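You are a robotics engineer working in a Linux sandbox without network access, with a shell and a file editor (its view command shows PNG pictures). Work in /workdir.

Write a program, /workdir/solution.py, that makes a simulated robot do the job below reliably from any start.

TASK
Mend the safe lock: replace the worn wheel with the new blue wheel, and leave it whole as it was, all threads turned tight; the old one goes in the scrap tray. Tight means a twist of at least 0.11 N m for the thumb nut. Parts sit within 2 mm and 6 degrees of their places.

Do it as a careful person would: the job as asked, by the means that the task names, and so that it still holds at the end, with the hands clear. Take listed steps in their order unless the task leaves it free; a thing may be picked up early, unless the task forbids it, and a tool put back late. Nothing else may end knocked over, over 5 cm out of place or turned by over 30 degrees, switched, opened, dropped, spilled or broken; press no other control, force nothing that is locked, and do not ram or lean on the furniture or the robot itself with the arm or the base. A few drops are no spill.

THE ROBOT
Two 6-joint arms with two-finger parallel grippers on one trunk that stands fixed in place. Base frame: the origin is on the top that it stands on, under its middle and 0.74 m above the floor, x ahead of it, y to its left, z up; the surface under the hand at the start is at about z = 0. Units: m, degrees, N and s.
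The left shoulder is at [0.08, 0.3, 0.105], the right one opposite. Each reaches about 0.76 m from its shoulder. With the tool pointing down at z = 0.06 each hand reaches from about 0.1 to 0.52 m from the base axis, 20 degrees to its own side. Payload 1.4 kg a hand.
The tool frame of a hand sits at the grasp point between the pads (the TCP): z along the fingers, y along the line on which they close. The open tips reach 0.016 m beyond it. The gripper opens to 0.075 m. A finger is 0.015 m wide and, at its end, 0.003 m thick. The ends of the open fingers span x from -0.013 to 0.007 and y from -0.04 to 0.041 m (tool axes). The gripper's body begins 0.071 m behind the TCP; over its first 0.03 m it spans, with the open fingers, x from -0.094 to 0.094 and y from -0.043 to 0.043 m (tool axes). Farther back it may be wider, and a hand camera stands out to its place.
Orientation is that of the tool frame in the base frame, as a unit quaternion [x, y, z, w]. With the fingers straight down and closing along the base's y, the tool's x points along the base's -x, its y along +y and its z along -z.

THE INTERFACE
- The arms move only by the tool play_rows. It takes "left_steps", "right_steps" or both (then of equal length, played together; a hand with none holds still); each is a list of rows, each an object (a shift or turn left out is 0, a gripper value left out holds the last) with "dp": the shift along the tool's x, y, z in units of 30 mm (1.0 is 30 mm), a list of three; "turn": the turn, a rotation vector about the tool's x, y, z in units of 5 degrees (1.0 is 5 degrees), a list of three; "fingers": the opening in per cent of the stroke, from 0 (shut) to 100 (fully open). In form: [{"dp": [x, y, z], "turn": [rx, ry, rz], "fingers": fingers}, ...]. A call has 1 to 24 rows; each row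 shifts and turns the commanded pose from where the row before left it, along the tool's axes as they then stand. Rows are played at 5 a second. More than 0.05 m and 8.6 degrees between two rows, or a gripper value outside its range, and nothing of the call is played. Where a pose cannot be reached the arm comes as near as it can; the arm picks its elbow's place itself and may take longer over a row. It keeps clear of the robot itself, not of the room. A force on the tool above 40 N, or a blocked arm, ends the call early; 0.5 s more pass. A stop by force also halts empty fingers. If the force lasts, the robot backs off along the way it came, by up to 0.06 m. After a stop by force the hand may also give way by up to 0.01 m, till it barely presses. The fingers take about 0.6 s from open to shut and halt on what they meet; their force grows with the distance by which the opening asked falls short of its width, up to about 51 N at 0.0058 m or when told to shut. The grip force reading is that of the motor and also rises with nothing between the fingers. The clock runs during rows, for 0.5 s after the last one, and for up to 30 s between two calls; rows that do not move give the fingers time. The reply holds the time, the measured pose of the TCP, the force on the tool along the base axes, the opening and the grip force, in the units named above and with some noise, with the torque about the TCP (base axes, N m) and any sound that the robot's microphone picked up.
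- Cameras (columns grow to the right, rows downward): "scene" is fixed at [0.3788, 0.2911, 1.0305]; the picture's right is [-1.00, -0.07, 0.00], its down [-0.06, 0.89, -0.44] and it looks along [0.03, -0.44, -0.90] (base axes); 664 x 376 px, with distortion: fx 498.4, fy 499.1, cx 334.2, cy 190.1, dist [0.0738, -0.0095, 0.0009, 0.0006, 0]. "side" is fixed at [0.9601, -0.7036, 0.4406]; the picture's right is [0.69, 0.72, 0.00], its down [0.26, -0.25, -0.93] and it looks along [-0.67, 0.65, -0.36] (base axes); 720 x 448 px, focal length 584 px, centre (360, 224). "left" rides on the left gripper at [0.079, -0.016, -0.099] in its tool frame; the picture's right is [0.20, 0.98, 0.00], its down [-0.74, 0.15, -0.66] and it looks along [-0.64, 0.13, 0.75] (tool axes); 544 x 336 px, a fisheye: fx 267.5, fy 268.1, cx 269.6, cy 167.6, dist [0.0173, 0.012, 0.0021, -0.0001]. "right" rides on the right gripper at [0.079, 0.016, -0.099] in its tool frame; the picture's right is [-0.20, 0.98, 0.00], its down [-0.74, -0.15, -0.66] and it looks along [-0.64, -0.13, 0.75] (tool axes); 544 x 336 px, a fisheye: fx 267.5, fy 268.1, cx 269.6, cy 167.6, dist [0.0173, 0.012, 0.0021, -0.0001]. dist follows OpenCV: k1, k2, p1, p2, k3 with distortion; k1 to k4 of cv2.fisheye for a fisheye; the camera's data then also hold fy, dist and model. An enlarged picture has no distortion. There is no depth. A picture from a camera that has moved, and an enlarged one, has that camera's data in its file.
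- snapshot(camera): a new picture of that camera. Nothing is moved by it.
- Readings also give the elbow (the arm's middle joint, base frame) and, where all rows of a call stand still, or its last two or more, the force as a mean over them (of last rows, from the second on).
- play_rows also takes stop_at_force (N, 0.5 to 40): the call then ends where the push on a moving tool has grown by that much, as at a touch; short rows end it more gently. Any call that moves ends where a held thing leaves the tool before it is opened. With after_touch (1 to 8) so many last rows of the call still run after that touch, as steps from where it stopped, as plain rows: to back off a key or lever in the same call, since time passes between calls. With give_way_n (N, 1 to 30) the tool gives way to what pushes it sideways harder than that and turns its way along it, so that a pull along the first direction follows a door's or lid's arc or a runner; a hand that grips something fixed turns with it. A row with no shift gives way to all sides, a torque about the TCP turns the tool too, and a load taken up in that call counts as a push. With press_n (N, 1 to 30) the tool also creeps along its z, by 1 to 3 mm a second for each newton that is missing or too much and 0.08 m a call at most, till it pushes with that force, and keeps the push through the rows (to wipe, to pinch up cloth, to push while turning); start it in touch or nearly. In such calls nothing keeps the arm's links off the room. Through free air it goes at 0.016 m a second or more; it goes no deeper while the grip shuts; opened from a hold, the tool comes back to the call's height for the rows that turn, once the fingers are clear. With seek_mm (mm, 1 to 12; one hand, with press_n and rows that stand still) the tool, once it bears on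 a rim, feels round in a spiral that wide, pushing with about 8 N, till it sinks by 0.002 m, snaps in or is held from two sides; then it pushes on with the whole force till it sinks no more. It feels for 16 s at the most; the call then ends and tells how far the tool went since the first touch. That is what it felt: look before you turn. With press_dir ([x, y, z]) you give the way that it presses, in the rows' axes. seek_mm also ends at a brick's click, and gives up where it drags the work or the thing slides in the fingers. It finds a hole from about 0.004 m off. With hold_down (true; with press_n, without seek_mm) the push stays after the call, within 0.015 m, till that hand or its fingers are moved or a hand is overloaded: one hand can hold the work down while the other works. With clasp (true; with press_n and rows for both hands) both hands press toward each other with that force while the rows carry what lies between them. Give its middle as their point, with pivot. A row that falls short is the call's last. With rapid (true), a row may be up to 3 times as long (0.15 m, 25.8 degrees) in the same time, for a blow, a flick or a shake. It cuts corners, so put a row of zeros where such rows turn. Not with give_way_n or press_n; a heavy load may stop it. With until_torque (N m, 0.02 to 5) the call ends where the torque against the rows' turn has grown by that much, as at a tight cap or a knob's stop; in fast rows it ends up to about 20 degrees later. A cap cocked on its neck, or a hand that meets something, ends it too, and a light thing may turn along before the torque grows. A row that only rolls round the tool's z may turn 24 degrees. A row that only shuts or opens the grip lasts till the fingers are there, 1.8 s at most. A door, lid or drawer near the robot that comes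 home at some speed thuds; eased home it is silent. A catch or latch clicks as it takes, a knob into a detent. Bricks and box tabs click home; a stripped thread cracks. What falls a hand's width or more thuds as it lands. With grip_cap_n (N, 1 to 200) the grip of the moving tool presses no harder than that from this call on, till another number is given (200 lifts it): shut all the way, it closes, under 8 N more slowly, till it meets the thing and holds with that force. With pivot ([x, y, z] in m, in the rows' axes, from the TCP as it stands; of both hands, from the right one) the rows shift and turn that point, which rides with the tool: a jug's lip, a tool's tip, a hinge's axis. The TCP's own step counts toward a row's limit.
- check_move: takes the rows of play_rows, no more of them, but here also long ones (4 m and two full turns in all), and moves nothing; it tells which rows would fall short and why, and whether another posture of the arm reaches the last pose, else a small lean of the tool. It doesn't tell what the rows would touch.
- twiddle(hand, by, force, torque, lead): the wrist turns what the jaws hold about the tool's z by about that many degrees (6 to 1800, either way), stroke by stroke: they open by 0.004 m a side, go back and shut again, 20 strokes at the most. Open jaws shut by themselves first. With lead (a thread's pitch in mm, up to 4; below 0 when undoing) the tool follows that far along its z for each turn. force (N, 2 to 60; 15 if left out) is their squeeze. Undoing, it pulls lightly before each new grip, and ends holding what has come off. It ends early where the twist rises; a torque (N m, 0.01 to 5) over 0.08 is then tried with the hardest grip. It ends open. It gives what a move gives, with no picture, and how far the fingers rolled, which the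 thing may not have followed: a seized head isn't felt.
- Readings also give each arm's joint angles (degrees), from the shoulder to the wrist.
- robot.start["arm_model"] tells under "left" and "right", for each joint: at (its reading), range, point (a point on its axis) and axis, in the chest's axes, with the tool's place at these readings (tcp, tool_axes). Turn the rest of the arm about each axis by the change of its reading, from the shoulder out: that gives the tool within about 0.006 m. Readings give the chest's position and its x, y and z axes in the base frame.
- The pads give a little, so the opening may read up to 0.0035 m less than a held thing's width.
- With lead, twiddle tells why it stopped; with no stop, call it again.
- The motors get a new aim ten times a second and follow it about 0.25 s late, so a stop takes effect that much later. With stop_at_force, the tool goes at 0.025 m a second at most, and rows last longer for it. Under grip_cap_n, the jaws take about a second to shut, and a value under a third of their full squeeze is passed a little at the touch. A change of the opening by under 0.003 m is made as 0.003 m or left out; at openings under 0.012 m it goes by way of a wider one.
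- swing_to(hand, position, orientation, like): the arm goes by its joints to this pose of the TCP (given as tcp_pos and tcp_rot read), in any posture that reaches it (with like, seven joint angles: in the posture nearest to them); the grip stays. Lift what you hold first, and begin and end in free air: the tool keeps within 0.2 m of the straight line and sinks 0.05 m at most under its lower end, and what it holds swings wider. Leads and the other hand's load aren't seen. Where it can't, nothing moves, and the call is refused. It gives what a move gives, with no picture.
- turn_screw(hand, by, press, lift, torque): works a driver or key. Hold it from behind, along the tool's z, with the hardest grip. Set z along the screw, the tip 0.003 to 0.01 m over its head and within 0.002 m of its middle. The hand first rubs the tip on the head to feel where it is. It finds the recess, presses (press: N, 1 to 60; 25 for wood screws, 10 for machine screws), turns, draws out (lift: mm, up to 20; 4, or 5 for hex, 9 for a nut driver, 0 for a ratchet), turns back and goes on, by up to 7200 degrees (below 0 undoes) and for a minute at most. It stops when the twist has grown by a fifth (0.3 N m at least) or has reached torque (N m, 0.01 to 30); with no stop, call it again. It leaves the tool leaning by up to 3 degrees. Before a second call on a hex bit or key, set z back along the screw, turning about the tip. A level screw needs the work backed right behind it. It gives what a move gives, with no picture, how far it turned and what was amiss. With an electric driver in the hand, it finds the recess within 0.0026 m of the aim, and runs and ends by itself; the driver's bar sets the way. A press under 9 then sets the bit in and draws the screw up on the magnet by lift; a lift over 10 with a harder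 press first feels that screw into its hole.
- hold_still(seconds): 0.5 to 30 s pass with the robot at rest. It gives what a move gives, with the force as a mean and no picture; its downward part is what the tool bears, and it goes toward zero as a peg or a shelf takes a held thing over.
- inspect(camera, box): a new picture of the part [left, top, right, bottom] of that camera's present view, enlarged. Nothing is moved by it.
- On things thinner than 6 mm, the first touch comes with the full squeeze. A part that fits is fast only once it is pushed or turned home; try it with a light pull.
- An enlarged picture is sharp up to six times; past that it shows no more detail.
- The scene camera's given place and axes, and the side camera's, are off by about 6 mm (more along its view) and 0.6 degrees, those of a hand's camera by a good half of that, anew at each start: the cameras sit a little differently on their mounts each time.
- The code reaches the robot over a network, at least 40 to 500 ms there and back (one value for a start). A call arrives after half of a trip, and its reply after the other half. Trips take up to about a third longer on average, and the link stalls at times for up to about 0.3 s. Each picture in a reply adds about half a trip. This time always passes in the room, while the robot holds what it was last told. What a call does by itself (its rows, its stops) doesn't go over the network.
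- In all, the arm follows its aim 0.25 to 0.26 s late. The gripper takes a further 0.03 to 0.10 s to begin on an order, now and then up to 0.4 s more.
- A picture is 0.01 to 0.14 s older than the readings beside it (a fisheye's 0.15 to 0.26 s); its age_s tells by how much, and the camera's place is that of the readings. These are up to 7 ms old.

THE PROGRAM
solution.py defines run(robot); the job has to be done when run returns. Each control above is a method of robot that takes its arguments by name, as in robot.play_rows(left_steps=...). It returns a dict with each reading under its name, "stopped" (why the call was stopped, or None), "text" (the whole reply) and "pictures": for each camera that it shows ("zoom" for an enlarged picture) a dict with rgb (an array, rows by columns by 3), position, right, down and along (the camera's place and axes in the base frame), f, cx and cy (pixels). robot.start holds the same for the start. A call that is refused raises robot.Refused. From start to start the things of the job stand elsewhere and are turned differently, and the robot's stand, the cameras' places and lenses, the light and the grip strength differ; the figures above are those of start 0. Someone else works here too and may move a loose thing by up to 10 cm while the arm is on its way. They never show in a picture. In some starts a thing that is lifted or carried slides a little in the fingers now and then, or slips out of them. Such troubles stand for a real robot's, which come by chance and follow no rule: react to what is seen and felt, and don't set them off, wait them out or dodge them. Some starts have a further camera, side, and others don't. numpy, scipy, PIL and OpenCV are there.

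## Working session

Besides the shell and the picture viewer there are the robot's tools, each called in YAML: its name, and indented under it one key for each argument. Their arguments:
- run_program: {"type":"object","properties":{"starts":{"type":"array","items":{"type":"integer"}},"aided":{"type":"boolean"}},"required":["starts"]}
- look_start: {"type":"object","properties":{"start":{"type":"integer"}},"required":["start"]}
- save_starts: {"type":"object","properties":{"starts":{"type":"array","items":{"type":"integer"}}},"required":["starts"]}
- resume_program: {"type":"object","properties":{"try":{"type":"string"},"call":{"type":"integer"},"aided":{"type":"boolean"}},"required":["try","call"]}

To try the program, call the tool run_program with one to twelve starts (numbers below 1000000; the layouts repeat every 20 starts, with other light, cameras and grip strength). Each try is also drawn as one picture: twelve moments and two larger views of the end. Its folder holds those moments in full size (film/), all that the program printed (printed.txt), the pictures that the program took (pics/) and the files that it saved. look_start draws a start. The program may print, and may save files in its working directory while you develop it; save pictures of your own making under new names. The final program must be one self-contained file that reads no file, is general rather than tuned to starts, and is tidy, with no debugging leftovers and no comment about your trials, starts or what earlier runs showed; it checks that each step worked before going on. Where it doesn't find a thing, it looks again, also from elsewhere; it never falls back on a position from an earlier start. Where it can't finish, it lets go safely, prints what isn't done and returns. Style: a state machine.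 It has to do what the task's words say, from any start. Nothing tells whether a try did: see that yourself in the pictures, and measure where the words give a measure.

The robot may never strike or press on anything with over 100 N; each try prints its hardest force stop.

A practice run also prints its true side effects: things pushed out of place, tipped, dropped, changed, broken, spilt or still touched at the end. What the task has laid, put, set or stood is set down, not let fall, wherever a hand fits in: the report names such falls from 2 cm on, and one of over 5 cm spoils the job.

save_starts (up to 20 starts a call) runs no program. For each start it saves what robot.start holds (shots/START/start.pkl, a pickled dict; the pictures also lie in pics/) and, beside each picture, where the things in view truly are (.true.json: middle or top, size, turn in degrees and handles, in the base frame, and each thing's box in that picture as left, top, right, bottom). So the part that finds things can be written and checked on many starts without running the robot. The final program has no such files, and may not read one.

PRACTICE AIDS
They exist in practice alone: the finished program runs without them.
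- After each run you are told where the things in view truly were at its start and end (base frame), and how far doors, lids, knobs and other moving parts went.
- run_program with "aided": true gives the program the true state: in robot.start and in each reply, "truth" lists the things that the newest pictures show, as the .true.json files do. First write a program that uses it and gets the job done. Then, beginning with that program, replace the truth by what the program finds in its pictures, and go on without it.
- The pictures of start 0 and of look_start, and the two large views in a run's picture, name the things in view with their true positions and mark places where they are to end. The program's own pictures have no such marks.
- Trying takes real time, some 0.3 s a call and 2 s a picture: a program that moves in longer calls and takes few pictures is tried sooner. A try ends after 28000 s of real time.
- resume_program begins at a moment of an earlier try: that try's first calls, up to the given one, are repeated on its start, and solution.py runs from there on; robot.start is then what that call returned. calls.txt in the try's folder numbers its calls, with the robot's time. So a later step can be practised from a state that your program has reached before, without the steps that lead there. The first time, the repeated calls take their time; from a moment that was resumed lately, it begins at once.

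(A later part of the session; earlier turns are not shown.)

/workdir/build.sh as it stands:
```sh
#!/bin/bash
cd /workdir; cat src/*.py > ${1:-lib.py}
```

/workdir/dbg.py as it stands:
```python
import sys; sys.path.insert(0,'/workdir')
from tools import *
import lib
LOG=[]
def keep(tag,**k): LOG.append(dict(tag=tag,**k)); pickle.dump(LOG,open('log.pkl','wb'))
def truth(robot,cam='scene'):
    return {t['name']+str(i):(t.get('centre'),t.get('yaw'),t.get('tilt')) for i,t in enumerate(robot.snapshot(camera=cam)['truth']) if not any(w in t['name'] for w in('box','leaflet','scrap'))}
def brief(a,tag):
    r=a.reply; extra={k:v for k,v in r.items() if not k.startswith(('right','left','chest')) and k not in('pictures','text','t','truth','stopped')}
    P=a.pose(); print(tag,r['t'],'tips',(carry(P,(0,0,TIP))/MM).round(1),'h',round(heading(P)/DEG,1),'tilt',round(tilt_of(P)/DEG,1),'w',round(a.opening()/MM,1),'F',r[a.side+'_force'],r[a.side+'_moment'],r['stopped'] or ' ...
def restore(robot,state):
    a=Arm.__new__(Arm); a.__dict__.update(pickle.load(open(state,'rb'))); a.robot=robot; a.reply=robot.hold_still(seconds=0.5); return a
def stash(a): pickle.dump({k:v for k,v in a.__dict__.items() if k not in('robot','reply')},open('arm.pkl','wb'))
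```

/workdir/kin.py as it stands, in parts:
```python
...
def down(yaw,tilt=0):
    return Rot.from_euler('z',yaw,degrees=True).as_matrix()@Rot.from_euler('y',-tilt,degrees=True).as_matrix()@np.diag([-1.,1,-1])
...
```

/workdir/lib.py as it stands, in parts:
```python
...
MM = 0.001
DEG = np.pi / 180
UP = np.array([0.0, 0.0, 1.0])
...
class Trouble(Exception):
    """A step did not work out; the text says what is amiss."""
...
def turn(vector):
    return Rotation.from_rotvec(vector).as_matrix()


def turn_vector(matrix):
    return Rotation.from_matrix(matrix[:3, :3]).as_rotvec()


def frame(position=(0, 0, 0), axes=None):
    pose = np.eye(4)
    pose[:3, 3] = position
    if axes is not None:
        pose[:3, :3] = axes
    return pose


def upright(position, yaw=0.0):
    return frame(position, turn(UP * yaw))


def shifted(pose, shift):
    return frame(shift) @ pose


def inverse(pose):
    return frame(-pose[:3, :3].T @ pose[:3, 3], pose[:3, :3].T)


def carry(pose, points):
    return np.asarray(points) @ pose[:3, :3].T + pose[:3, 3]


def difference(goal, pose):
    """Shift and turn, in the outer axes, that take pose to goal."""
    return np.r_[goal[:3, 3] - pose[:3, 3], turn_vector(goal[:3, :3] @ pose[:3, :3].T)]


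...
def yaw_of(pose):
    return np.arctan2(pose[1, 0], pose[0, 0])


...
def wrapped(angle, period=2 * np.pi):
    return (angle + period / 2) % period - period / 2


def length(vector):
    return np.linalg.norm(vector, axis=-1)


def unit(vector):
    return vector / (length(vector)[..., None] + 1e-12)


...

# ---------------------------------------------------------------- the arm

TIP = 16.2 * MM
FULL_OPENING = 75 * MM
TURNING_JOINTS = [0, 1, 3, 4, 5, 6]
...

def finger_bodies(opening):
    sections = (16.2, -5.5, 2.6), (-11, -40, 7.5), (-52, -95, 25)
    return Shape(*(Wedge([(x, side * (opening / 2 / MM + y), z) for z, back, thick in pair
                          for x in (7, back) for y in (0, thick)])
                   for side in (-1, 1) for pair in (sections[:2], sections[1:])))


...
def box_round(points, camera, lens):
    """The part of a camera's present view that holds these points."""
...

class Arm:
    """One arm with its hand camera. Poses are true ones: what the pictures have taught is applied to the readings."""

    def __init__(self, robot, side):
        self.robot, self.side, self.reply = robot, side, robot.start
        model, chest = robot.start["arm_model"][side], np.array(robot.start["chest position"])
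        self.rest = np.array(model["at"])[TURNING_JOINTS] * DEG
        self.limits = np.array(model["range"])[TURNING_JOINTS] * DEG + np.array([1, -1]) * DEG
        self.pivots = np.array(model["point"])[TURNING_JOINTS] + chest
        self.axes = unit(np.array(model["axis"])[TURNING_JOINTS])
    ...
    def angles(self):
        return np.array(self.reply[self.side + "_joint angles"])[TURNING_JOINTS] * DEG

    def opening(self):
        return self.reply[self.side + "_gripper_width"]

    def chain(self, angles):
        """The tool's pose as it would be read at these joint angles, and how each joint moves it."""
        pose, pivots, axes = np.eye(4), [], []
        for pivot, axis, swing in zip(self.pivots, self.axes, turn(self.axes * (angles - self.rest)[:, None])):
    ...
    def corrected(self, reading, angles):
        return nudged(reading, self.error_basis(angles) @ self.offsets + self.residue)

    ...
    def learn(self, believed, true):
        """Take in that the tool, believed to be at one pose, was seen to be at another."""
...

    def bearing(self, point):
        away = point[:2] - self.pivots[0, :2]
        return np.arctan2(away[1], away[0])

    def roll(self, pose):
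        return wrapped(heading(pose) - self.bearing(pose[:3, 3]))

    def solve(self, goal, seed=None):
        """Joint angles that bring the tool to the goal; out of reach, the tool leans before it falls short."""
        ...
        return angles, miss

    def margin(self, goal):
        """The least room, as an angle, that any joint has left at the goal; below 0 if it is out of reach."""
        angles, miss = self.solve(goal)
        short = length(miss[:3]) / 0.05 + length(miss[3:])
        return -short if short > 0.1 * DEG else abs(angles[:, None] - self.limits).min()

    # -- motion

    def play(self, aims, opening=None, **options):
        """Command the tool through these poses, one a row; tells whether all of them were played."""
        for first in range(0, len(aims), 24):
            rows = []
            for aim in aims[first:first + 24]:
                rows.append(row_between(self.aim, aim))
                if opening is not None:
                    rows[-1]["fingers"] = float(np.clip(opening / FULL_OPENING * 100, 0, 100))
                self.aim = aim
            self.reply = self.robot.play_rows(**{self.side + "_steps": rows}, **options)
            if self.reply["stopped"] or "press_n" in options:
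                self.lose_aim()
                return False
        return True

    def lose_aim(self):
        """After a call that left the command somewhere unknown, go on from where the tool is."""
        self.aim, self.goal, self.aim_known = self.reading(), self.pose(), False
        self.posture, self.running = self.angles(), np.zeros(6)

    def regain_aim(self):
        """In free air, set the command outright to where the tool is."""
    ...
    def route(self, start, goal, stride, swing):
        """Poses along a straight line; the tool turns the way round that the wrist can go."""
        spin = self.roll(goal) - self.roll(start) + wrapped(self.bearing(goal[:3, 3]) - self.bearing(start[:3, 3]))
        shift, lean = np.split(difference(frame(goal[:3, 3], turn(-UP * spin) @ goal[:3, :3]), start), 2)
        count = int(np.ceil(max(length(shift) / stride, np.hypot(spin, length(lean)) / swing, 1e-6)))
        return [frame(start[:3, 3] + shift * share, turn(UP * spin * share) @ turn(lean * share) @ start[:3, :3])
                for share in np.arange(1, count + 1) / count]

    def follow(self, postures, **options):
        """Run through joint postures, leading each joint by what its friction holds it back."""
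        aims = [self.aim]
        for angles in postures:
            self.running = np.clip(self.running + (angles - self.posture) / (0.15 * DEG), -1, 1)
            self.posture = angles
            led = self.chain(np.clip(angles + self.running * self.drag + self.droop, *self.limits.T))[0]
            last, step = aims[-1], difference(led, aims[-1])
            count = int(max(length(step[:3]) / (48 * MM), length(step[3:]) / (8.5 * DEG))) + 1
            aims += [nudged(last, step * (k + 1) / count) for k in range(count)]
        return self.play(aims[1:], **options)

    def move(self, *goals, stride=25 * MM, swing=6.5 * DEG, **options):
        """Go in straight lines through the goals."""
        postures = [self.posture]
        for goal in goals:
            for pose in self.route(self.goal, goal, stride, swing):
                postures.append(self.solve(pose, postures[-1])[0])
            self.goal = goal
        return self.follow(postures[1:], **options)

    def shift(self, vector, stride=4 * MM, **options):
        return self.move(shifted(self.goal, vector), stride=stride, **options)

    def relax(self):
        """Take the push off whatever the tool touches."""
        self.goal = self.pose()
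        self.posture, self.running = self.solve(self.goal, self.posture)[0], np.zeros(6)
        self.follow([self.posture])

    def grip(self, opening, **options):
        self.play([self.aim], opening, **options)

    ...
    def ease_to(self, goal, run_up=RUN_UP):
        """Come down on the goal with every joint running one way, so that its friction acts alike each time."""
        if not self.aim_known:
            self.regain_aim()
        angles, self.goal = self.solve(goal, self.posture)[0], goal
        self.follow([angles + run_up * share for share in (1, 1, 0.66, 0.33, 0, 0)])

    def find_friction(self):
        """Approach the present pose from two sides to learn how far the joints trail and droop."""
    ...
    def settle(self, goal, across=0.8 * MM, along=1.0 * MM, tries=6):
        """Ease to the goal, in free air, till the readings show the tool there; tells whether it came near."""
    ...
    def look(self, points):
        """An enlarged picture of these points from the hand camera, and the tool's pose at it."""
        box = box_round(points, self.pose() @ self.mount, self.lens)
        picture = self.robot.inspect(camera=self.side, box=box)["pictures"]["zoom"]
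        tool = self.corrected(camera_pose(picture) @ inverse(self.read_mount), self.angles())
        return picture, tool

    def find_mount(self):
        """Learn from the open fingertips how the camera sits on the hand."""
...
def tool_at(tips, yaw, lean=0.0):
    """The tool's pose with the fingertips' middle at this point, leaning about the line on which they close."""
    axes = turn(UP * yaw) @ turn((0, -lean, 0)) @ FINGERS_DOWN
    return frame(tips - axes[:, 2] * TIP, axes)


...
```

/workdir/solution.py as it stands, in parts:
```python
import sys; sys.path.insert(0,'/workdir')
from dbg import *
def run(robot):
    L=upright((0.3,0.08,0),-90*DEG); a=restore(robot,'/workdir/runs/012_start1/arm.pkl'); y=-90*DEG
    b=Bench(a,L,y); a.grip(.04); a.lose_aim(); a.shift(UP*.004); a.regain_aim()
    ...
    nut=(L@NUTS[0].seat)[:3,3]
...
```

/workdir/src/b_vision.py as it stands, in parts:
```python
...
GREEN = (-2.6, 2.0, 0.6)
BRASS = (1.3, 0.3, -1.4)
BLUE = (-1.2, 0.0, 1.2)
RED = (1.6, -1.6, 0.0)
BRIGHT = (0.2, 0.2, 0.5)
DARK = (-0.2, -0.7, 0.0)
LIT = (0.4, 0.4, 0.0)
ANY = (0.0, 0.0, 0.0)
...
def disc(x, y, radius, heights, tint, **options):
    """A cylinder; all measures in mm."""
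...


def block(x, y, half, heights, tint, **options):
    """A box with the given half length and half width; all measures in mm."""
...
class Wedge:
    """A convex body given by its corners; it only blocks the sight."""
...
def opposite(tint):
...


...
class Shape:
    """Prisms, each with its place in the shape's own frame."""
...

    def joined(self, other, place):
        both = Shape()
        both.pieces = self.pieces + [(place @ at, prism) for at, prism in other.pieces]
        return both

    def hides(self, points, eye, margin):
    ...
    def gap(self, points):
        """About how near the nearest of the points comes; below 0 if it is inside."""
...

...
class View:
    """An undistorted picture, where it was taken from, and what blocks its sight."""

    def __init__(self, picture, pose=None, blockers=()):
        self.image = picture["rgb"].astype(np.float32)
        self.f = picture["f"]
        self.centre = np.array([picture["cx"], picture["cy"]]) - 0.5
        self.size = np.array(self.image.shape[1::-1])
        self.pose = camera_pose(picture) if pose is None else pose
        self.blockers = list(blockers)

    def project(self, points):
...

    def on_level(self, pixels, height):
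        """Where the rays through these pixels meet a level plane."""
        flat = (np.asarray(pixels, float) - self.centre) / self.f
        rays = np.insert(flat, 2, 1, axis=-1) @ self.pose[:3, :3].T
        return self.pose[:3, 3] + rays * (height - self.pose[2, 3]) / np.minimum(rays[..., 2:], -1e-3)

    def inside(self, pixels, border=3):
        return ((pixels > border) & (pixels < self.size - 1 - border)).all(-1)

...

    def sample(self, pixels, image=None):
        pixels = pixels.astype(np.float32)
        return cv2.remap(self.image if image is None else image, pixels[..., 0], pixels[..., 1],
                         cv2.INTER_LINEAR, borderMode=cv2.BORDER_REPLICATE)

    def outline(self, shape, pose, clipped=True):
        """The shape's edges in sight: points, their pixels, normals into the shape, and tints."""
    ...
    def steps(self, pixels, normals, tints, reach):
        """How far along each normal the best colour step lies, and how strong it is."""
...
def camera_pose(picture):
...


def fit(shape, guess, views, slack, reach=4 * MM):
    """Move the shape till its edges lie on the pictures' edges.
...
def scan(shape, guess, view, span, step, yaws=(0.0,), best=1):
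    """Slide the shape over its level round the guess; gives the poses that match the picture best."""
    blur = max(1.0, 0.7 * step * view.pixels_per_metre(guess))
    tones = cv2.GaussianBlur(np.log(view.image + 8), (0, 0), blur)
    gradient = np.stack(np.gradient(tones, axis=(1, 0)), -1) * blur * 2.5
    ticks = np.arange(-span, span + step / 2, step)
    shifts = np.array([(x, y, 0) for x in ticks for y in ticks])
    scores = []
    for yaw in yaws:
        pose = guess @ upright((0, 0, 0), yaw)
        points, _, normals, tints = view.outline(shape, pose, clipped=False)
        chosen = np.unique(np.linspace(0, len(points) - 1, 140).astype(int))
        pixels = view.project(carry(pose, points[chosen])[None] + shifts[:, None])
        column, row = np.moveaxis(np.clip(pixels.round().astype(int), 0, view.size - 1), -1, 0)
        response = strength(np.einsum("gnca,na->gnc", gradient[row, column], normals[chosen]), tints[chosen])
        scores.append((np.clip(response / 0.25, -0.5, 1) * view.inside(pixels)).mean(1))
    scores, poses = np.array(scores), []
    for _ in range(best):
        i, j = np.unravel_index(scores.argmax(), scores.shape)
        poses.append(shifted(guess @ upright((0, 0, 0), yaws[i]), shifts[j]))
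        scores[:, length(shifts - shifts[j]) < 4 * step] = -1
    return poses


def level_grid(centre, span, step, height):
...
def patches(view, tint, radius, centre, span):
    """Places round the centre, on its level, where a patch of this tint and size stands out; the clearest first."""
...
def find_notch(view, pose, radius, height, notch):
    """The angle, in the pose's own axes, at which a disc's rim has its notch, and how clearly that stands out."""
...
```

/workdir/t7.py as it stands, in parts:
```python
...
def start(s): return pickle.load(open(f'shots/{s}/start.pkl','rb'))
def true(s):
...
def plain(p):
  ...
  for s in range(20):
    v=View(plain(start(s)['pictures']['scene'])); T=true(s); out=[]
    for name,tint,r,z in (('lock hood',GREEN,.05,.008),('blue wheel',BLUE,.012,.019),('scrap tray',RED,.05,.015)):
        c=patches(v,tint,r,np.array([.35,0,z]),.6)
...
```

save_starts:
  starts: [20,26,35,36,40,46,55,56,60,66,75,76,21,22,23,24,27,28,29,30]

```text
shots/20: start.pkl, pics/000_scene.true.json, pics/000_right.true.json, pics/000_left.true.json, pics/000_side.true.json
shots/26: start.pkl, pics/000_scene.true.json, pics/000_right.true.json, pics/000_left.true.json, pics/000_side.true.json
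shots/35: start.pkl, pics/000_scene.true.json, pics/000_right.true.json, pics/000_left.true.json, pics/000_side.true.json
shots/36: start.pkl, pics/000_scene.true.json, pics/000_right.true.json, pics/000_left.true.json, pics/000_side.true.json
shots/40: start.pkl, pics/000_scene.true.json, pics/000_right.true.json, pics/000_left.true.json, pics/000_side.true.json
shots/46: start.pkl, pics/000_scene.true.json, pics/000_right.true.json, pics/000_left.true.json, pics/000_side.true.json
shots/55: start.pkl, pics/000_scene.true.json, pics/000_right.true.json, pics/000_left.true.json, pics/000_side.true.json
shots/56: start.pkl, pics/000_scene.true.json, pics/000_right.true.json, pics/000_left.true.json, pics/000_side.true.json
shots/60: start.pkl, pics/000_scene.true.json, pics/000_right.true.json, pics/000_left.true.json, pics/000_side.true.json
shots/66: start.pkl, pics/000_scene.true.json, pics/000_right.true.json, pics/000_left.true.json, pics/000_side.true.json
shots/75: start.pkl, pics/000_scene.true.json, pics/000_right.true.json, pics/000_left.true.json, pics/000_side.true.json
shots/76: start.pkl, pics/000_scene.true.json, pics/000_right.true.json, pics/000_left.true.json, pics/000_side.true.json
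shots/21: start.pkl, pics/000_scene.true.json, pics/000_right.true.json, pics/000_left.true.json, pics/000_side.true.json
shots/22: start.pkl, pics/000_scene.true.json, pics/000_right.true.json, pics/000_left.true.json, pics/000_side.true.json
shots/23: start.pkl, pics/000_scene.true.json, pics/000_right.true.json, pics/000_left.true.json, pics/000_side.true.json
shots/24: start.pkl, pics/000_scene.true.json, pics/000_right.true.json, pics/000_left.true.json, pics/000_side.true.json
shots/27: start.pkl, pics/000_scene.true.json, pics/000_right.true.json, pics/000_left.true.json, pics/000_side.true.json
shots/28: start.pkl, pics/000_scene.true.json, pics/000_right.true.json, pics/000_left.true.json, pics/000_side.true.json
shots/29: start.pkl, pics/000_scene.true.json, pics/000_right.true.json, pics/000_left.true.json, pics/000_side.true.json
shots/30: start.pkl, pics/000_scene.true.json, pics/000_right.true.json, pics/000_left.true.json, pics/000_side.true.json
```

```bash
cd /workdir && cat > t8.py <<'E'
from t7 import *
S=sorted(int(x.split('/')[-1]) for x in glob.glob('shots/*'))
V={s:View(plain(start(s)['pictures']['scene'])) for s in S}; TT={s:true(s) for s in S}
print(S)
for tint,r,z in (((-1.8,1.2,.2),.05,.008),((-2.0,1.3,.2),.04,.008),((-1.5,1.3,-.3),.05,.008),((-1.5,1.5,-.5),.06,.008),(BRASS,.012,.065),((1.3,.6,-1.4),.012,.065),((1,.6,-1.),.010,.065)):
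    out=[]
    for s in S:
        c=patches(V[s],tint,r,np.array([.35,0,z]),.6)
        d=length(c[:,:2]-TT[s]['lock hood']['centre'][:2]); k=int(np.argmax(d<.06)) if (d<.06).any() else -1
        out.append(k)
    print(tint,r,*out)
for name,tint,r,z in (('blue wheel',BLUE,.012,.019),('blue wheel',BLUE,.009,.019),('scrap tray',RED,.05,.015)):
    out=[]
    for s in S:
        c=patches(V[s],tint,r,np.array([.35,0,z]),.6)
        d=length(c[:,:2]-TT[s][name]['centre'][:2]); k=int(np.argmax(d<.04)) if (d<.04).any() else -1
        out.append(k)
    print(name,r,*out)
for s in S: print(s,TT[s]['lock hood']['yaw'],TT[s]['blue wheel']['yaw'],TT[s]['scrap tray']['yaw'],TT[s]['leaflet']['centre'],TT[s]['leaflet']['yaw'],end=' | ')
E
python3 t8.py
```

```text
[0, 1, 2, 3, 4, 5, 6, 7, 8, 9, 10, 11, 12, 13, 14, 15, 16, 17, 18, 19, 20, 21, 22, 23, 24, 26, 27, 28, 29, 30, 35, 36, 40, 46, 55, 56, 60, 66, 75, 76]
(-1.8, 1.2, 0.2) 0.05 3 1 5 4 4 3 4 3 7 4 3 2 5 3 7 3 5 7 5 3 4 4 2 4 7 4 5 1 4 2 -1 -1 2 6 3 -1 5 7 3 4
(-2.0, 1.3, 0.2) 0.04 4 3 7 4 5 2 -1 5 9 5 4 3 6 5 12 3 5 8 4 3 5 5 0 4 8 -1 4 2 6 5 -1 -1 3 7 3 6 6 10 4 6
(-1.5, 1.3, -0.3) 0.05 3 2 7 5 5 4 4 5 8 4 3 3 5 4 8 3 7 7 5 4 3 5 3 4 6 5 5 1 4 4 -1 -1 2 8 3 -1 5 8 5 6
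(-1.5, 1.5, -0.5) 0.06 4 2 5 3 3 3 3 3 8 4 2 3 5 5 6 3 5 5 4 4 3 4 1 3 3 5 2 1 3 1 -1 3 1 -1 4 -1 6 5 5 4
(1.3, 0.3, -1.4) 0.012 0 0 0 0 0 0 0 0 0 0 0 0 0 0 0 0 0 1 0 0 0 0 0 0 0 0 0 1 0 0 0 0 0 1 0 0 0 0 0 0
(1.3, 0.6, -1.4) 0.012 0 1 0 0 1 1 0 1 0 0 0 1 1 2 0 0 0 1 1 1 0 0 3 0 1 0 0 1 0 0 0 0 1 1 1 0 1 0 1 0
(1, 0.6, -1.0) 0.01 0 2 0 0 1 5 0 1 0 1 2 1 2 2 0 0 0 0 2 4 0 1 5 1 2 2 1 3 0 0 1 2 2 0 1 0 4 0 1 0
blue wheel 0.012 0 0 0 0 0 0 0 0 0 0 0 0 0 0 0 2 2 0 0 0 0 0 0 0 0 0 0 0 0 0 1 11 0 0 0 1 0 0 0 0
blue wheel 0.009 0 0 0 0 0 0 0 0 0 0 0 0 0 0 0 0 2 0 0 0 0 0 0 0 0 0 0 0 0 0 0 2 0 0 0 0 0 0 1 0
scrap tray 0.05 0 0 0 0 0 0 0 0 0 0 0 0 0 0 0 0 0 0 0 0 0 0 0 0 0 0 0 0 0 0 0 0 0 0 0 0 0 0 0 0
0 0.0 0.0 0.0 [0.374, 0.134, 0.133] -8.0 | 1 -90.0 -90.0 -90.0 [0.554, -0.043, 0.133] -80.0 | 2 -90.0 -95.0 -90.0 [0.515, 0.112, 0.133] -70.0 | 3 -90.0 -90.0 -90.0 [0.581, 0.097, 0.133] -89.0 | 4 -90.0 -90.0 -90.0 [0.504, 0.157, 0.133] -85.0 | 5 -90.0 -90.0 -90.0 [0.497, 0.198, 0.133] -84.0 | 6 0.0 0.0 0.0 [0.434, 0.201, 0.133] 14.0 | 7 -90.0 -90.0 -90.0 [0.568, 0.126, 0.133] -74.0 | 8 -90.0 -90.0 -90.0 [0.532, 0.163, 0.133] -99.0 | 9 -90.0 -90.0 -90.0 [0.626, 0.044, 0.133] -93.0 | 10 -90.0 -90.0 -90.0 [0.618, 0.025, 0.133] -99.0 | 11 -90.0 -90.0 -90.0 [0.537, 0.128, 0.133] -72.0 | 12 -90.0 -90.0 -90.0 [0.573, 0.1, 0.133] -71.0 | 13 -90.0 -90.0 -90.0 [0.596, 0.127, 0.133] -95.0 | 14 -90.0 -90.0 -90.0 [0.504, 0.192, 0.133] -76.0 | 15 -135.0 -135.0 -135.0 [0.626, 0.041, 0.133] -155.0 | 16 -135.0 -135.0 -135.0 [0.593, 0.109, 0.133] -143.0 | 17 -90.0 -90.0 -90.0 [0.632, -0.017, 0.133] -85.0 | 18 -90.0 -90.0 -90.0 [0.557, 0.072, 0.133] -85.0 | 19 -90.0 -90.0 -90.0 [0.584, 0.025, 0.133] -94.0 | 20 0.0 0.0 0.0 [0.374, 0.134, 0.133] -8.0 | 21 -90.0 -90.0 -90.0 [0.554, -0.043, 0.133] -80.0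 | 22 -90.0 -95.0 -90.0 [0.515, 0.112, 0.133] -70.0 | 23 -90.0 -90.0 -90.0 [0.581, 0.097, 0.133] -89.0 | 24 -90.0 -90.0 -90.0 [0.504, 0.157, 0.133] -85.0 | 26 0.0 0.0 0.0 [0.435, 0.201, 0.133] 14.0 | 27 -90.0 -90.0 -90.0 [0.568, 0.126, 0.133] -74.0 | 28 -90.0 -90.0 -90.0 [0.532, 0.163, 0.133] -99.0 | 29 -90.0 -90.0 -90.0 [0.626, 0.044, 0.133] -93.0 | 30 -90.0 -90.0 -90.0 [0.618, 0.025, 0.133] -99.0 | 35 -135.0 -135.0 -135.0 [0.626, 0.041, 0.133] -155.0 | 36 -135.0 -135.0 -135.0 [0.593, 0.109, 0.133] -143.0 | 40 0.0 0.0 0.0 [0.374, 0.134, 0.133] -8.0 | 46 0.0 0.0 0.0 [0.433, 0.202, 0.133] 14.0 | 55 -135.0 -135.0 -135.0 [0.626, 0.041, 0.133] -155.0 | 56 -135.0 -135.0 -135.0 [0.593, 0.109, 0.133] -143.0 | 60 0.0 0.0 0.0 [0.374, 0.134, 0.133] -8.0 | 66 0.0 0.0 0.0 [0.433, 0.202, 0.133] 14.0 | 75 -135.0 -135.0 -135.0 [0.626, 0.041, 0.133] -155.0 | 76 -135.0 -135.0 -135.0 [0.593, 0.109, 0.133] -143.0 | 
```

```bash
cd /workdir && cat runs/012_start1/solution.py | head -50; grep -l check_move runs/*/solution.py | head; grep -h -m3 "fall short" runs/*/printed.txt | cut -c1-400 | head -5
```

```text
import sys; sys.path.insert(0,'/workdir')
from dbg import *
def run(robot):
    L=upright((0.3,0.08,0),-90*DEG); a,see=setup(robot,L,state='/workdir/runs/010_start1/arm.pkl')
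    nut=carry(L,(-.042,0,0)); y0,y1=-125*DEG,25*DEG
    z=.0572+.004; base=PLATE.joined(HOOD,frame((0,0,.008)))
    for i in range(20):
        a.grip(0)
        a.move(tool_at(nut+UP*z,y1),swing=7*DEG); brief(a,'turned')
        z0=carry(a.pose(),(0,0,TIP))[2]
        a.shift(UP*.005); brief(a,'pull'); up=carry(a.pose(),(0,0,TIP))[2]-z0
        if up>.0025:
            a.shift(UP*.012); brief(a,'pull2'); print(truth(robot,'left')); see(base); break
        a.shift(-UP*.005); a.grip(.038)
        a.move(tool_at(nut+UP*z,y0),swing=7*DEG)
        v=see(base); m=fit(NUT,upright(nut+UP*(z-.004)),[v],(.5,.5,3,.5,.5,.01)); print('nut',(m.pose[:3,3]-nut)/MM,m.share); z=m.pose[2,3]+.004
    stash(a)
runs/003_start1/solution.py
runs/016_start1/solution.py
runs/017_start1/solution.py
{'stopped': None, 'text': 'left hand would fall short: row 1 (row 1: joint 4 at its end (1 is at the shoulder); short by 0.078 m and 0.0 degrees; no clear posture reaches the last pose from here)', 'left hand would fall short': 'row 1 (row 1: joint 4 at its end (1 is at the shoulder); short by 0.078 m and 0.0 degrees; no clear posture reaches the last pose from here)', 'pictures': {}}
    b=-45*DEG; g=tool_at((.06+r*np.cos(b),.3+r*np.sin(b),.002),b+h*DEG); q=ok(g); print(h,r,round(a.margin(g)/DEG,1),(a.solve(g)[0]/DEG).round(),q['left hand would fall short'])
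KeyError: 'left hand would fall short'
```

```bash
cd /workdir && grep -n "def setup" -A22 runs/*/dbg.py 2>/dev/null | head -5; cat runs/017_start1/solution.py | head -30; cut -c1-330 runs/017_start1/printed.txt | grep -i body | head -4; cat runs/009_start1/solution.py | head -30
```

```text
import sys; sys.path.insert(0,'/workdir')
from dbg import *
def run(robot):
    a=Arm(robot,'left')
    def ok(g):
        st=inverse(a.reading())@g
        r=robot.check_move(left_steps=[{"dp":(st[:3,3]/.03).tolist(),"turn":(turn_vector(st)/(5*DEG)).tolist()}])
        t=r.get('left hand would fall short'); 
        return '.' if not t else 'B' if 'body' in t else 'x'
    for z in (.002,.08):
      for h in (-110,-90,-45,0,45,90):
        b=-45*DEG
        print(z,h,''.join(ok(tool_at((.06+r*np.cos(b),.3+r*np.sin(b),z),b+h*DEG)) for r in (.13,.15,.17,.19,.21,.23)))
    for y in (.05,0):
      for h in (0,-45,-90,-135,-170):
        print('pole',y,h,''.join(ok(tool_at((x,y,.012),h*DEG)) for x in (.04,.06,.08,.10,.12,.14,.16,.18)))
    st=inverse(a.reading())@tool_at((.3,.2,.1),0); r=robot.check_move(left_steps=[{"dp":(st[:3,3]/.03).tolist(),"turn":(turn_vector(st)/(5*DEG)).tolist()}]); print(r['text'],list(r))
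import sys; sys.path.insert(0,'/workdir')
from dbg import *
def run(robot):
    a=Arm(robot,'right'); rng=np.random.default_rng(0)
    P=np.array([0.36,-0.33,0.07]); a.move(tool_at(P,0))
    a.find_friction(); print('drag',a.drag/DEG,'droop',a.droop/DEG)
    E=[];D=[];U=[]
    for i in range(8):
        g=tool_at(P+rng.uniform(-2,2,3)*MM,0); E.append(six(a.settle(g,tries=1)))
        if i%2:
            a.shift(-UP*.015); D.append(six(difference(a.pose(),a.goal))); a.shift(UP*.015); U.append(six(difference(a.pose(),a.goal)))
    for n,X in (('settle',E),('down',D),('up',U)): print(n,np.mean(X,0),np.std(X,0))
    E=[]
    for y in (30,60,90,60,30,0,-30,-60,-90,0):
        a.move(tool_at(P,y*DEG)); E.append(six(difference(a.pose(),a.goal)))
    print('roll',np.mean(E,0),np.std(E,0),np.abs(E).max(0))
    for Q in ((.25,-.4,.05),(.45,-.35,.04),(.36,-.33,.07)):
        a.move(tool_at(np.array(Q),0)); print('far',six(difference(a.pose(),a.goal)))
```

```bash
cd /workdir && mkdir -p old && cp -r src old/src_ctx2 && rm src/e_hands.py && cat > src/c_models.py <<'E'


# ---------------------------------------------------------------- the things of the job

class Thing:
    """Something on the bench. Its frame lies at its foot; measures are given in mm.

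    patch: the tint and radius of a patch on its top that gives it away from afar.
    period: the turn in degrees after which it looks the same; 0 for a round thing.
    """

    def __init__(self, name, shape, size, patch, period=0):
        self.name, self.shape, self.period = name, shape, period * DEG
        self.length, self.width, self.height = np.multiply(size, MM)
        self.tint, self.patch = patch[0], patch[1] * MM
        self.radius = np.hypot(self.length, self.width) / 2 if period else self.width / 2

    def distance(self, pose, points):
        """How far the points are from its footprint, seen from above."""
        local = carry(inverse(pose), points)[..., :2]
        if not self.period:
            return length(local) - self.radius
        return length(np.maximum(abs(local) - (self.length / 2, self.width / 2), 0))

    def cage(self, pose, room):
        """Corners of a box that holds it with room to spare."""
        x, y = self.length / 2 + room, self.width / 2 + room
        return carry(pose, list(itertools.product((-x, x), (-y, y), (0, self.height))))


class Part(Thing):
    """A loose part of the lock.

    hold: how far over its foot the fingertips take it; seat: its place in the lock;
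    entry: the height of its foot at which its hole meets the post or stud; notch: the notch's width and depth.
    """

    def __init__(self, name, shape, size, patch, hold, seat, entry, notch=None, period=0):
        super().__init__(name, shape, size, patch, period)
        self.hold, self.entry, self.seat = hold * MM, entry * MM, frame(np.multiply(seat, MM))
        self.notch = None if notch is None else np.multiply(notch, MM)


def mark(x, y, radius, height, tint):
    return disc(x, y, radius, (height, height), tint)


def wheel(name, body, face, patch, level):
    shape = Shape(disc(0, 0, 23, (0.1, 7), body), mark(0, 0, 15, 7, face), mark(0, 0, 6.4, 7, ANY))
    return Part(name, shape, (46, 46, 7), patch, hold=1.5, seat=(0, 0, level), entry=48, notch=(5, 5))


def thumb_nut(name, x):
    shape = Shape(disc(0, 0, 12.5, (4.2, 12.7), BRASS, crease=LIT), disc(0, 0, 7, (0, 4.2), None))
    return Part(name, shape, (25, 25, 12.7), (BRASS, 12), hold=4, seat=(x, 0, 52), entry=65)


NUTS = thumb_nut("outer thumb nut", -42), thumb_nut("bolt-side thumb nut", 42)
HOOD = Part("hood", Shape(block(0, 0, (53.9, 28.9), (0, 43.85), DARK, foot=False),
                          mark(0, 0, 7, 44.3, BRASS), mark(0, 0, 4.9, 44.3, opposite(BRASS))),
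            (108, 58, 44), (DARK, 40), hold=20, seat=(0, 0, 8), entry=24, period=180)
CAM = Part("drive cam", Shape(disc(0, 0, 16.9, (0.5, 7.8), ANY, crease=ANY), mark(0, 0, 6.4, 7.8, ANY)),
           (34, 34, 7.8), (ANY, 17), hold=2.2, seat=(0, 0, 40), entry=48, notch=(8, 4))
SPACER = Part("spacer", Shape(disc(0, 0, 13, (0, 4), ANY), mark(0, 0, 6.4, 4, ANY)),
              (26, 26, 4), (ANY, 13), hold=0.7, seat=(0, 0, 28.9), entry=48)
RED_WHEEL = wheel("red wheel", BRASS, RED, (RED, 12), 32.9)
WORN_WHEEL = wheel("worn wheel", DARK, BLUE, (DARK, 23), 21.6)
NEW_WHEEL = wheel("blue wheel", BRASS, BLUE, (BLUE, 9), 21.6)

BASE = Thing("lock", Shape(block(0, 0, (94.85, 47.75), (0, 7.8), GREEN),
                           *(mark(x, y, 4.45, 9.3, BRIGHT) for x in (-84, 84) for y in (-37, 37)),
                           block(51.7, 0, (20.2, 11.8), (8, 16), BRASS, foot=False),
                           disc(0, 0, 23, (10.4, 17.3), BRASS), mark(0, 0, 15, 17.3, GREEN),
                           disc(0, 0, 13, (17.5, 21.5), ANY),
                           disc(0, 0, 6, (21.5, 46.4), ANY, foot=False), disc(0, 0, 5, (46.4, 48), None),
                           *(disc(x, 0, 2.5, (8, 52), None) for x in (-42, 42)),
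                           *(disc(x, 0, 2.5, (52, 63.5), BRIGHT, foot=False) for x in (-42, 42))),
             (190, 96, 65), (BRASS, 12), period=360)
CLOSED_LOCK = Thing("lock", BASE.shape.joined(*((part.shape, part.seat) for part in (HOOD, *NUTS))),
                    (190, 96, 65), (BRASS, 12), period=360)
TRAY = Thing("scrap tray", Shape(block(0, 0, (70, 55), (0, 30), RED)), (140, 110, 30), (RED, 50), period=180)
STAND = Thing("stand", Shape(disc(0, 0, 42, (0, 12), None)), (84, 84, 12), (ANY, 30))
TRAY_FLOOR = 4 * MM
E
python3 - <<'E'
p='/workdir/src/b_vision.py'; s=open(p).read()
s=s.replace('''    def joined(self, other, place):
        both = Shape()
        both.pieces = self.pieces + [(place @ at, prism) for at, prism in other.pieces]
        return both
''','''    def joined(self, *placed):
        """This shape together with others, each given with its place."""
        whole = Shape()
        whole.pieces = self.pieces + [(place @ at, prism) for other, place in placed for at, prism in other.pieces]
        return whole

    def rims(self):
        """Points round the tops of its bodies."""
        return np.vstack([carry(at, np.insert(prism.outline, 2, prism.high, axis=1)) for at, prism in self.pieces])
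''')
s=s.replace('''    def __init__(self, picture, pose=None, blockers=()):''','''    def __init__(self, picture, pose, blockers=()):''')
s=s.replace('''        self.pose = camera_pose(picture) if pose is None else pose
        self.blockers = list(blockers)''','''        self.pose, self.blockers = pose, blockers''')
s=s.replace('''    def on_level(self, pixels, height):
        """Where the rays through these pixels meet a level plane."""
        flat = (np.asarray(pixels, float) - self.centre) / self.f
        rays = np.insert(flat, 2, 1, axis=-1) @ self.pose[:3, :3].T
        return self.pose[:3, 3] + rays * (height - self.pose[2, 3]) / np.minimum(rays[..., 2:], -1e-3)

''','')
s=s.replace('''    def sample(self, pixels, image=None):
        pixels = pixels.astype(np.float32)
        return cv2.remap(self.image if image is None else image, pixels[..., 0], pixels[..., 1],
                         cv2.INTER_LINEAR, borderMode=cv2.BORDER_REPLICATE)''','''    def sample(self, pixels):
        pixels = pixels.astype(np.float32)
        return cv2.remap(self.image, pixels[..., 0], pixels[..., 1], cv2.INTER_LINEAR, borderMode=cv2.BORDER_REPLICATE)''')
s=s.replace('''        points, _, normals, tints = view.outline(shape, pose, clipped=False)
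        chosen''','''        points, _, normals, tints = view.outline(shape, pose, clipped=False)
        chosen''')
open(p,'w').write(s)

p='/workdir/src/d_arm.py'; s=open(p).read()
s=s.replace('''
# ---------------------------------------------------------------- the arm
''','''

# ---------------------------------------------------------------- the arm
''')
s=s.replace('''def finger_bodies(opening):
    sections = (16.2, -5.5, 2.6), (-11, -40, 7.5), (-52, -95, 25)
    return Shape(*(Wedge([(x, side * (opening / 2 / MM + y), z) for z, back, thick in pair
                          for x in (7, back) for y in (0, thick)])
                   for side in (-1, 1) for pair in (sections[:2], sections[1:])))
''','''def finger_bodies(opening, sweep=0.0):
    """The room that the fingers take up, also while they open further by sweep."""
    sections = (16.2, -5.5, 2.6), (-11, -40, 7.5), (-52, -95, 25)
    return Shape(*(Wedge([(x, side * (opening / 2 / MM + y), z) for z, back, thick in pair
                          for x in (7, back) for y in (0, thick + sweep / 2 / MM)])
                   for side in (-1, 1) for pair in (sections[:2], sections[1:])))
''')
s=s.replace('''class Arm:
    """One arm''','''class SceneCamera:
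    def __init__(self, robot):
        self.robot, self.lens = robot, robot.start["pictures"]["scene"]

    def look(self, points):
        """An enlarged picture of these points, and the camera's pose."""
        box = box_round(points, camera_pose(self.lens), self.lens)
        picture = self.robot.inspect(camera="scene", box=box)["pictures"]["zoom"]
        return picture, camera_pose(picture)


class Arm:
    """One arm''')
s=s.replace('''        return self.reply[self.side + "_gripper_width"]
''','''        return self.reply[self.side + "_gripper_width"]

    def twist(self):
        return self.reply[self.side + "_moment"][2]
''')
s=s.replace('''    def bearing(self, point):
        away = point[:2] - self.pivots[0, :2]
        return np.arctan2(away[1], away[0])
''','''    def reach(self, points):
        return length(points[..., :2] - self.pivots[0, :2])

    def bearing(self, point):
        away = point[:2] - self.pivots[0, :2]
        return np.arctan2(away[1], away[0])
''')
s=s.replace('''    # -- motion

    def play(self, aims, opening=None, **options):
        """Command the tool through these poses, one a row; tells whether all of them were played."""''','''    def fouls_robot(self, goal):
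        """Whether the robot's own body is in the way of the goal, or nearly so."""
        nearer = shifted(goal, -unit(goal[:3, 3] * (1, 1, 0)) * 6 * MM)
        aims = [self.aim] + [self.chain(self.solve(pose)[0])[0] for pose in (shifted(goal, UP * 0.06), nearer)]
        answer = self.robot.check_move(**{self.side + "_steps": list(map(row_between, aims, aims[1:]))})
        return "body" in answer["text"]

    # -- motion

    def play(self, aims, opening=None, **options):
        """Command the tool through these poses, one a row."""''')
s=s.replace('''            if self.reply["stopped"] or "press_n" in options:
                self.lose_aim()
                return False
        return True
''','''            if self.reply["stopped"]:
                self.lose_aim()
                raise Trouble(f"the arm was stopped: {self.reply['stopped']}")
''')
s=s.replace('''        """Poses along a straight line; the tool turns the way round that the wrist can go."""
        spin = self.roll(goal) - self.roll(start) + wrapped(self.bearing(goal[:3, 3]) - self.bearing(start[:3, 3]))
        shift, lean = np.split(difference(frame(goal[:3, 3], turn(-UP * spin) @ goal[:3, :3]), start), 2)
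        count = int(np.ceil(max(length(shift) / stride, np.hypot(spin, length(lean)) / swing, 1e-6)))
        return [frame(start[:3, 3] + shift * share, turn(UP * spin * share) @ turn(lean * share) @ start[:3, :3])
                for share in np.arange(1, count + 1) / count]
''','''        """Poses along an arc round the shoulder; the tool turns the way round that the wrist can go."""
        sweep = wrapped(self.bearing(goal[:3, 3]) - self.bearing(start[:3, 3]))
        spin = self.roll(goal) - self.roll(start) + sweep
        lean = turn_vector(turn(-UP * spin) @ goal[:3, :3] @ start[:3, :3].T)
        first, last = start[:3, 3] - self.pivots[0], turn(-UP * sweep) @ (goal[:3, 3] - self.pivots[0])
        count = int(max(length(goal[:3, 3] - start[:3, 3]) / stride, np.hypot(spin, length(lean)) / swing)) + 1
        return [frame(self.pivots[0] + turn(UP * sweep * share) @ (first + (last - first) * share),
                      turn(UP * spin * share) @ turn(lean * share) @ start[:3, :3])
                for share in np.arange(1, count + 1) / count]
''')
s=s.replace("        return self.play(aims[1:], **options)","        self.play(aims[1:], **options)")
s=s.replace('''        """Go in straight lines through the goals."""''','''        """Go through the goals, by this much of a shift and a turn in a row."""''')
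s=s.replace("        return self.follow(postures[1:], **options)","        self.follow(postures[1:], **options)")
s=s.replace("        return self.move(shifted(self.goal, vector), stride=stride, **options)","        self.move(shifted(self.goal, vector), stride=stride, **options)")
s=s.replace('''        """An enlarged picture of these points from the hand camera, and the tool's pose at it."""''','''        """An enlarged picture of these points from the hand camera, and that camera's pose."""''')
s=s.replace('''        tool = self.corrected(camera_pose(picture) @ inverse(self.read_mount), self.angles())
        return picture, tool
''','''        return picture, self.corrected(camera_pose(picture) @ inverse(self.read_mount), self.angles()) @ self.mount
''')
open(p,'w').write(s)
E
cat > src/e_bench.py <<'E'


# ---------------------------------------------------------------- what lies where

GOOD_SHARE = 0.6
SEARCH_SPAN = 0.17


class Bench:
    """What is known of the things on the bench, and the ways of seeing them."""

    def __init__(self, robot):
        self.scene, self.arm = SceneCamera(robot), None
        self.places, self.seated, self.notches = {}, set(), {}
        self.held = self.in_hand = None
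        self.bare = False

    def seat(self, part):
        return self.places[BASE] @ part.seat

    def held_pose(self):
        return self.arm.pose() @ self.in_hand

    def view(self, eye, points, subjects=()):
        picture, camera = eye.look(points)
        blockers = [(thing.shape, pose) for thing, pose in self.places.items()
                    if thing not in subjects and thing not in (STAND, TRAY)]
        if eye is self.arm:
            tool = camera @ inverse(eye.mount)
            blockers.append((finger_bodies(eye.opening()), tool))
            if self.held and self.held not in subjects:
                blockers.append((self.held.shape, tool @ self.in_hand))
        return View(picture, camera, blockers)

    def see_lock(self, room=10 * MM):
        """Learn from the lock, which is screwed down, where the hand truly is."""
        lock = self.places[BASE]
        shape = BASE.shape.joined(*((part.shape, inverse(lock) @ pose)
                                    for part, pose in self.places.items() if part in self.seated))
        view = self.view(self.arm, BASE.cage(lock, room), self.seated | {BASE})
        slack = (10, 10, 10, 3, 3, 3)
        match = fit(shape, lock, [view], slack)
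        if match.share < 0.8:
            guesses = scan(shape, lock, view, room + 15 * MM, 2.5 * MM, np.arange(-6, 7, 3) * DEG, best=3)
            rough = [fit(shape, guess, [view], slack, 7 * MM).pose for guess in guesses]
            match = max([match] + [fit(shape, pose, [view], slack) for pose in rough], key=lambda one: one.count)
        if match.share < GOOD_SHARE or match.count < 80:
            raise Trouble("the hand camera does not make out the lock")
        tool = view.pose @ inverse(self.arm.mount)
        self.arm.learn(tool, lock @ inverse(match.pose) @ tool)

    def see_held(self):
        """Learn how the held part sits between the fingers."""
        part = self.held
        view = self.view(self.arm, part.cage(self.held_pose(), 8 * MM), [part])
        tool, shape = view.pose @ inverse(self.arm.mount), Shape().joined((part.shape, self.in_hand))
        match = fit(shape, tool, [view], (3, 1, 2, 0.7, 2, 0.5), 3 * MM)
        if match.share < 0.8:
            pad = frame((0, 0, TIP - 4 * MM))
            for pivot, slide in itertools.product((0, -8, 8, -16, 16), (0, 3)):
                guess = tool @ pad @ frame((0, 0, slide * MM), turn((0, pivot * DEG, 0))) @ inverse(pad)
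                other = fit(shape, guess, [view], (4, 1, 4, 0.7, 6, 0.5), 4 * MM)
                match = other if other.count > 1.1 * match.count else match
        if match.share < GOOD_SHARE:
            raise Trouble(f"the {part.name} does not sit in the fingers as it should")
        self.in_hand = inverse(tool) @ match.pose @ self.in_hand

    def recognise(self, thing, guess, eye, span, any_turn=False):
        """Look for the thing within span of the guess, and note its place if it is there."""
        view = self.view(eye, thing.cage(guess, span + any_turn * (thing.radius - thing.width / 2)), [thing])
        step = max(span / 16, thing.radius / 35, 0.6 * MM)
        sway = thing.period / 2 if any_turn else min(thing.period, 12 * DEG)
        yaws = np.linspace(-sway, sway, 2 * int(sway * thing.radius / (3 * step)) + 1)
        slack = (3, 3, 3 if eye is self.arm else 1, 0.7, 0.7, 5 if thing.period else 0.01)
        matches = [fit(thing.shape, pose, [view], slack, 2 * MM + step)
                   for pose in scan(thing.shape, guess, view, span, step, yaws, best=2)]
        match = max(matches, key=lambda one: one.count)
        whole = len(view.outline(thing.shape, match.pose, clipped=False)[0])
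        if match.share < GOOD_SHARE or match.count < 0.35 * whole:
            return False
        yaw = yaw_of(match.pose)
        if eye is self.arm and getattr(thing, "notch", None) is not None:
            yaw += self.turn_by_notch(thing, match.pose, view)
        self.places[thing] = upright(match.pose[:3, 3], yaw)
        return True

    def turn_by_notch(self, part, pose, view):
        """How far the part is turned from the pose, by where its notch lay when it was first seen."""
        angle, clarity = find_notch(view, pose, part.radius, part.height, part.notch)
        return wrapped(angle - self.notches.setdefault(part, angle)) if clarity > 1.4 else 0.0

    def see(self, thing, span=10 * MM):
        return self.recognise(thing, self.places[thing], self.arm, span)

    def search(self, thing, eye, centre, span):
        """Look over the bench round the centre, then closely at the likeliest patches."""
        ground = level_grid(centre, span, span / 2, 0.0).reshape(-1, 3)
        view = self.view(eye, ground)
        found = patches(view, thing.tint, thing.patch, centre + UP * thing.height, span)
        for other, pose in self.places.items():
            if other not in (thing, BASE, STAND, TRAY) and other not in self.seated:
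                found = found[other.distance(pose, found) > 5 * MM]
        yaw = yaw_of(self.places.get(thing, np.eye(4)))
        return any(self.recognise(thing, upright(point - UP * thing.height, yaw), eye, 0.55 * thing.radius, True)
                   for point in found[:4])

    def free_spots(self, part):
        """Bare places for the part on the arm's side of the lock, the handiest first."""
        lock, arm = self.places[BASE], self.arm
        local = level_grid((0, 0), 0.45, 5 * MM, 0.0)
        points = carry(lock, local)
        standing = [arm.pivots[0], arm.pivots[0] * (1, -1, 1)]
        for thing in BASE, TRAY, STAND:
            standing.extend(thing.cage(self.places[thing], 0))
        standing = carry(inverse(lock), standing)
        on_bench = ((local >= standing.min(0)) & (local <= standing.max(0) + 30 * MM))[..., :2].all(-1)
        side = np.sign(standing[0, 1])
        usable = (on_bench & (local[..., 1] * side > -15 * MM) & (length(points) > 0.15)
                  & (abs(arm.reach(points) - 0.32) < 0.115))
        view = self.view(self.scene, points[usable])
        pixels = view.project(points)
        tones = cv2.GaussianBlur(np.log(view.sample(pixels) + 8), (0, 0), 1)
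        tones -= np.median(tones[usable & view.inside(pixels)], axis=0)
        light = tones.mean(-1)
        bare = view.inside(pixels) & (length(tones - light[..., None]) < 0.11) & (light > -0.6) & (light < 0.3)
        self.bare = self.bare | bare
        room_now, room_ever = (cv2.distanceTransform(mask.astype(np.uint8), cv2.DIST_L2, 5) * 5 * MM
                               for mask in (bare, self.bare))
        usable &= room_ever > part.radius
        for thing, pose in self.places.items():
            usable &= thing.distance(pose, points) > part.radius + 20 * MM
        cost = length(local) + 0.3 * (room_now < part.radius)
        return points[usable][np.argsort(cost[usable])]
E
cat > src/f_hands.py <<'E'


# ---------------------------------------------------------------- handling

CLEAR_HEIGHT = 80 * MM
JAW_ROOM = 14 * MM
FULL_GRIP = 200
LIGHT_GRIP = 10
TIGHT = 0.11


class Hand:
    """The working arm's ways of handling the parts. A grasp is the part's pose in the tool's frame."""

    def __init__(self, arm, bench):
        self.arm, self.bench = arm, bench

    # -- choosing

    def is_clear(self, part, tool):
        """Whether the fingers can open and shut round the part there without touching anything else."""
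        rims = np.vstack([carry(pose, thing.shape.rims()) for thing, pose in self.bench.places.items() if thing is not part])
        rims = rims[rims[:, 2] > carry(tool, (0, 0, TIP))[2] + 2 * MM]
        return not len(rims) or finger_bodies(part.width, JAW_ROOM).gap(carry(inverse(tool), rims)) > 3 * MM

    def suits(self, part, grasp, pose, margin=1 * DEG):
        """Whether the part can be taken from that pose, or brought to it, in this grasp."""
        arm, tool = self.arm, pose @ inverse(grasp)
        lift = part.entry - part.seat[2, 3] if BASE.distance(self.bench.places[BASE], pose[:3, 3]) == 0 else 0
        return (abs(arm.roll(tool)) < 120 * DEG and self.is_clear(part, tool)
                and all(arm.margin(shifted(tool, UP * height)) > margin for height in (0, lift + 15 * MM))
                and not (length(tool[:2, 3]) < 0.16 and arm.fouls_robot(tool)))

    def choose_grasp(self, part, *poses):
        """The most upright grasp that suits all these poses of the part, or None."""
        turns = [0] if part.period else sorted(range(-90, 90, 6), key=abs)
        for lean, margin in (0, 4), (6, 4), (0, 1), (-6, 2), (12, 2), (-12, 2), (20, 2), (30, 2):
            tips = UP * (part.hold + 6 * MM * abs(np.sin(lean * DEG)))
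            for degrees, back in itertools.product(turns, (0, 180)):
                grasp = inverse(tool_at(tips, (degrees + back) * DEG, lean * DEG))
                if all(self.suits(part, grasp, pose, margin * DEG) for pose in poses):
                    return grasp
        return None

    def choose_spot(self, part, avoid=()):
        """A pose on the bare bench to which the held part can go, and from which it can be fitted."""
        arm, bench = self.arm, self.bench
        home = self.choose_grasp(part, bench.seat(part))
        tried = list(avoid)
        for point in bench.free_spots(part):
            if all(length(point - other) > 18 * MM for other in tried):
                tried.append(point)
                for swing in 0, 30, -30, 60, -60, 90, -90, 135, -135, 180:
                    pose = upright(point, yaw_of(bench.places[BASE]) + swing * DEG)
                    if all(self.suits(part, grasp, pose, 4 * DEG) for grasp in (bench.in_hand, home)):
                        return pose
        raise Trouble(f"there is no room on the bench for the {part.name}")

    def choose_strokes(self, tips):
        """The tool's poses over the widest clockwise stroke that the arm can make round a nut."""
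        arm, best = self.arm, []
        for lean in 0, 8, -8, 16:
            poses = [tool_at(tips, arm.bearing(tips) + roll * DEG, lean * DEG) for roll in np.arange(112.5, -113, -7.5)]
            for fine, run in itertools.groupby(poses, lambda pose: arm.margin(shifted(pose, UP * 10 * MM)) > 1.5 * DEG):
                best = max(best, list(run) if fine else [], key=len)
            if len(best) > 18:
                break
        if len(best) < 6:
            raise Trouble("a thumb nut is out of the arm's reach")
        spare = max(0, len(best) - 24) // 2
        return best[spare:spare + 24]

    # -- moving

    def lowest(self, tool):
        bench = self.bench
        points = [carry(tool, (0, 0, TIP))] + (list(bench.held.cage(tool @ bench.in_hand, 0)) if bench.held else [])
        return min(point[2] for point in points)

    def raised(self, tool):
        return shifted(tool, UP * max(0, CLEAR_HEIGHT - self.lowest(tool)))

    def rise(self):
        self.arm.move(self.raised(self.arm.goal), stride=8 * MM)

    def travel(self, goal, **options):
        """Go to the goal, if need be over the top of everything on the bench."""
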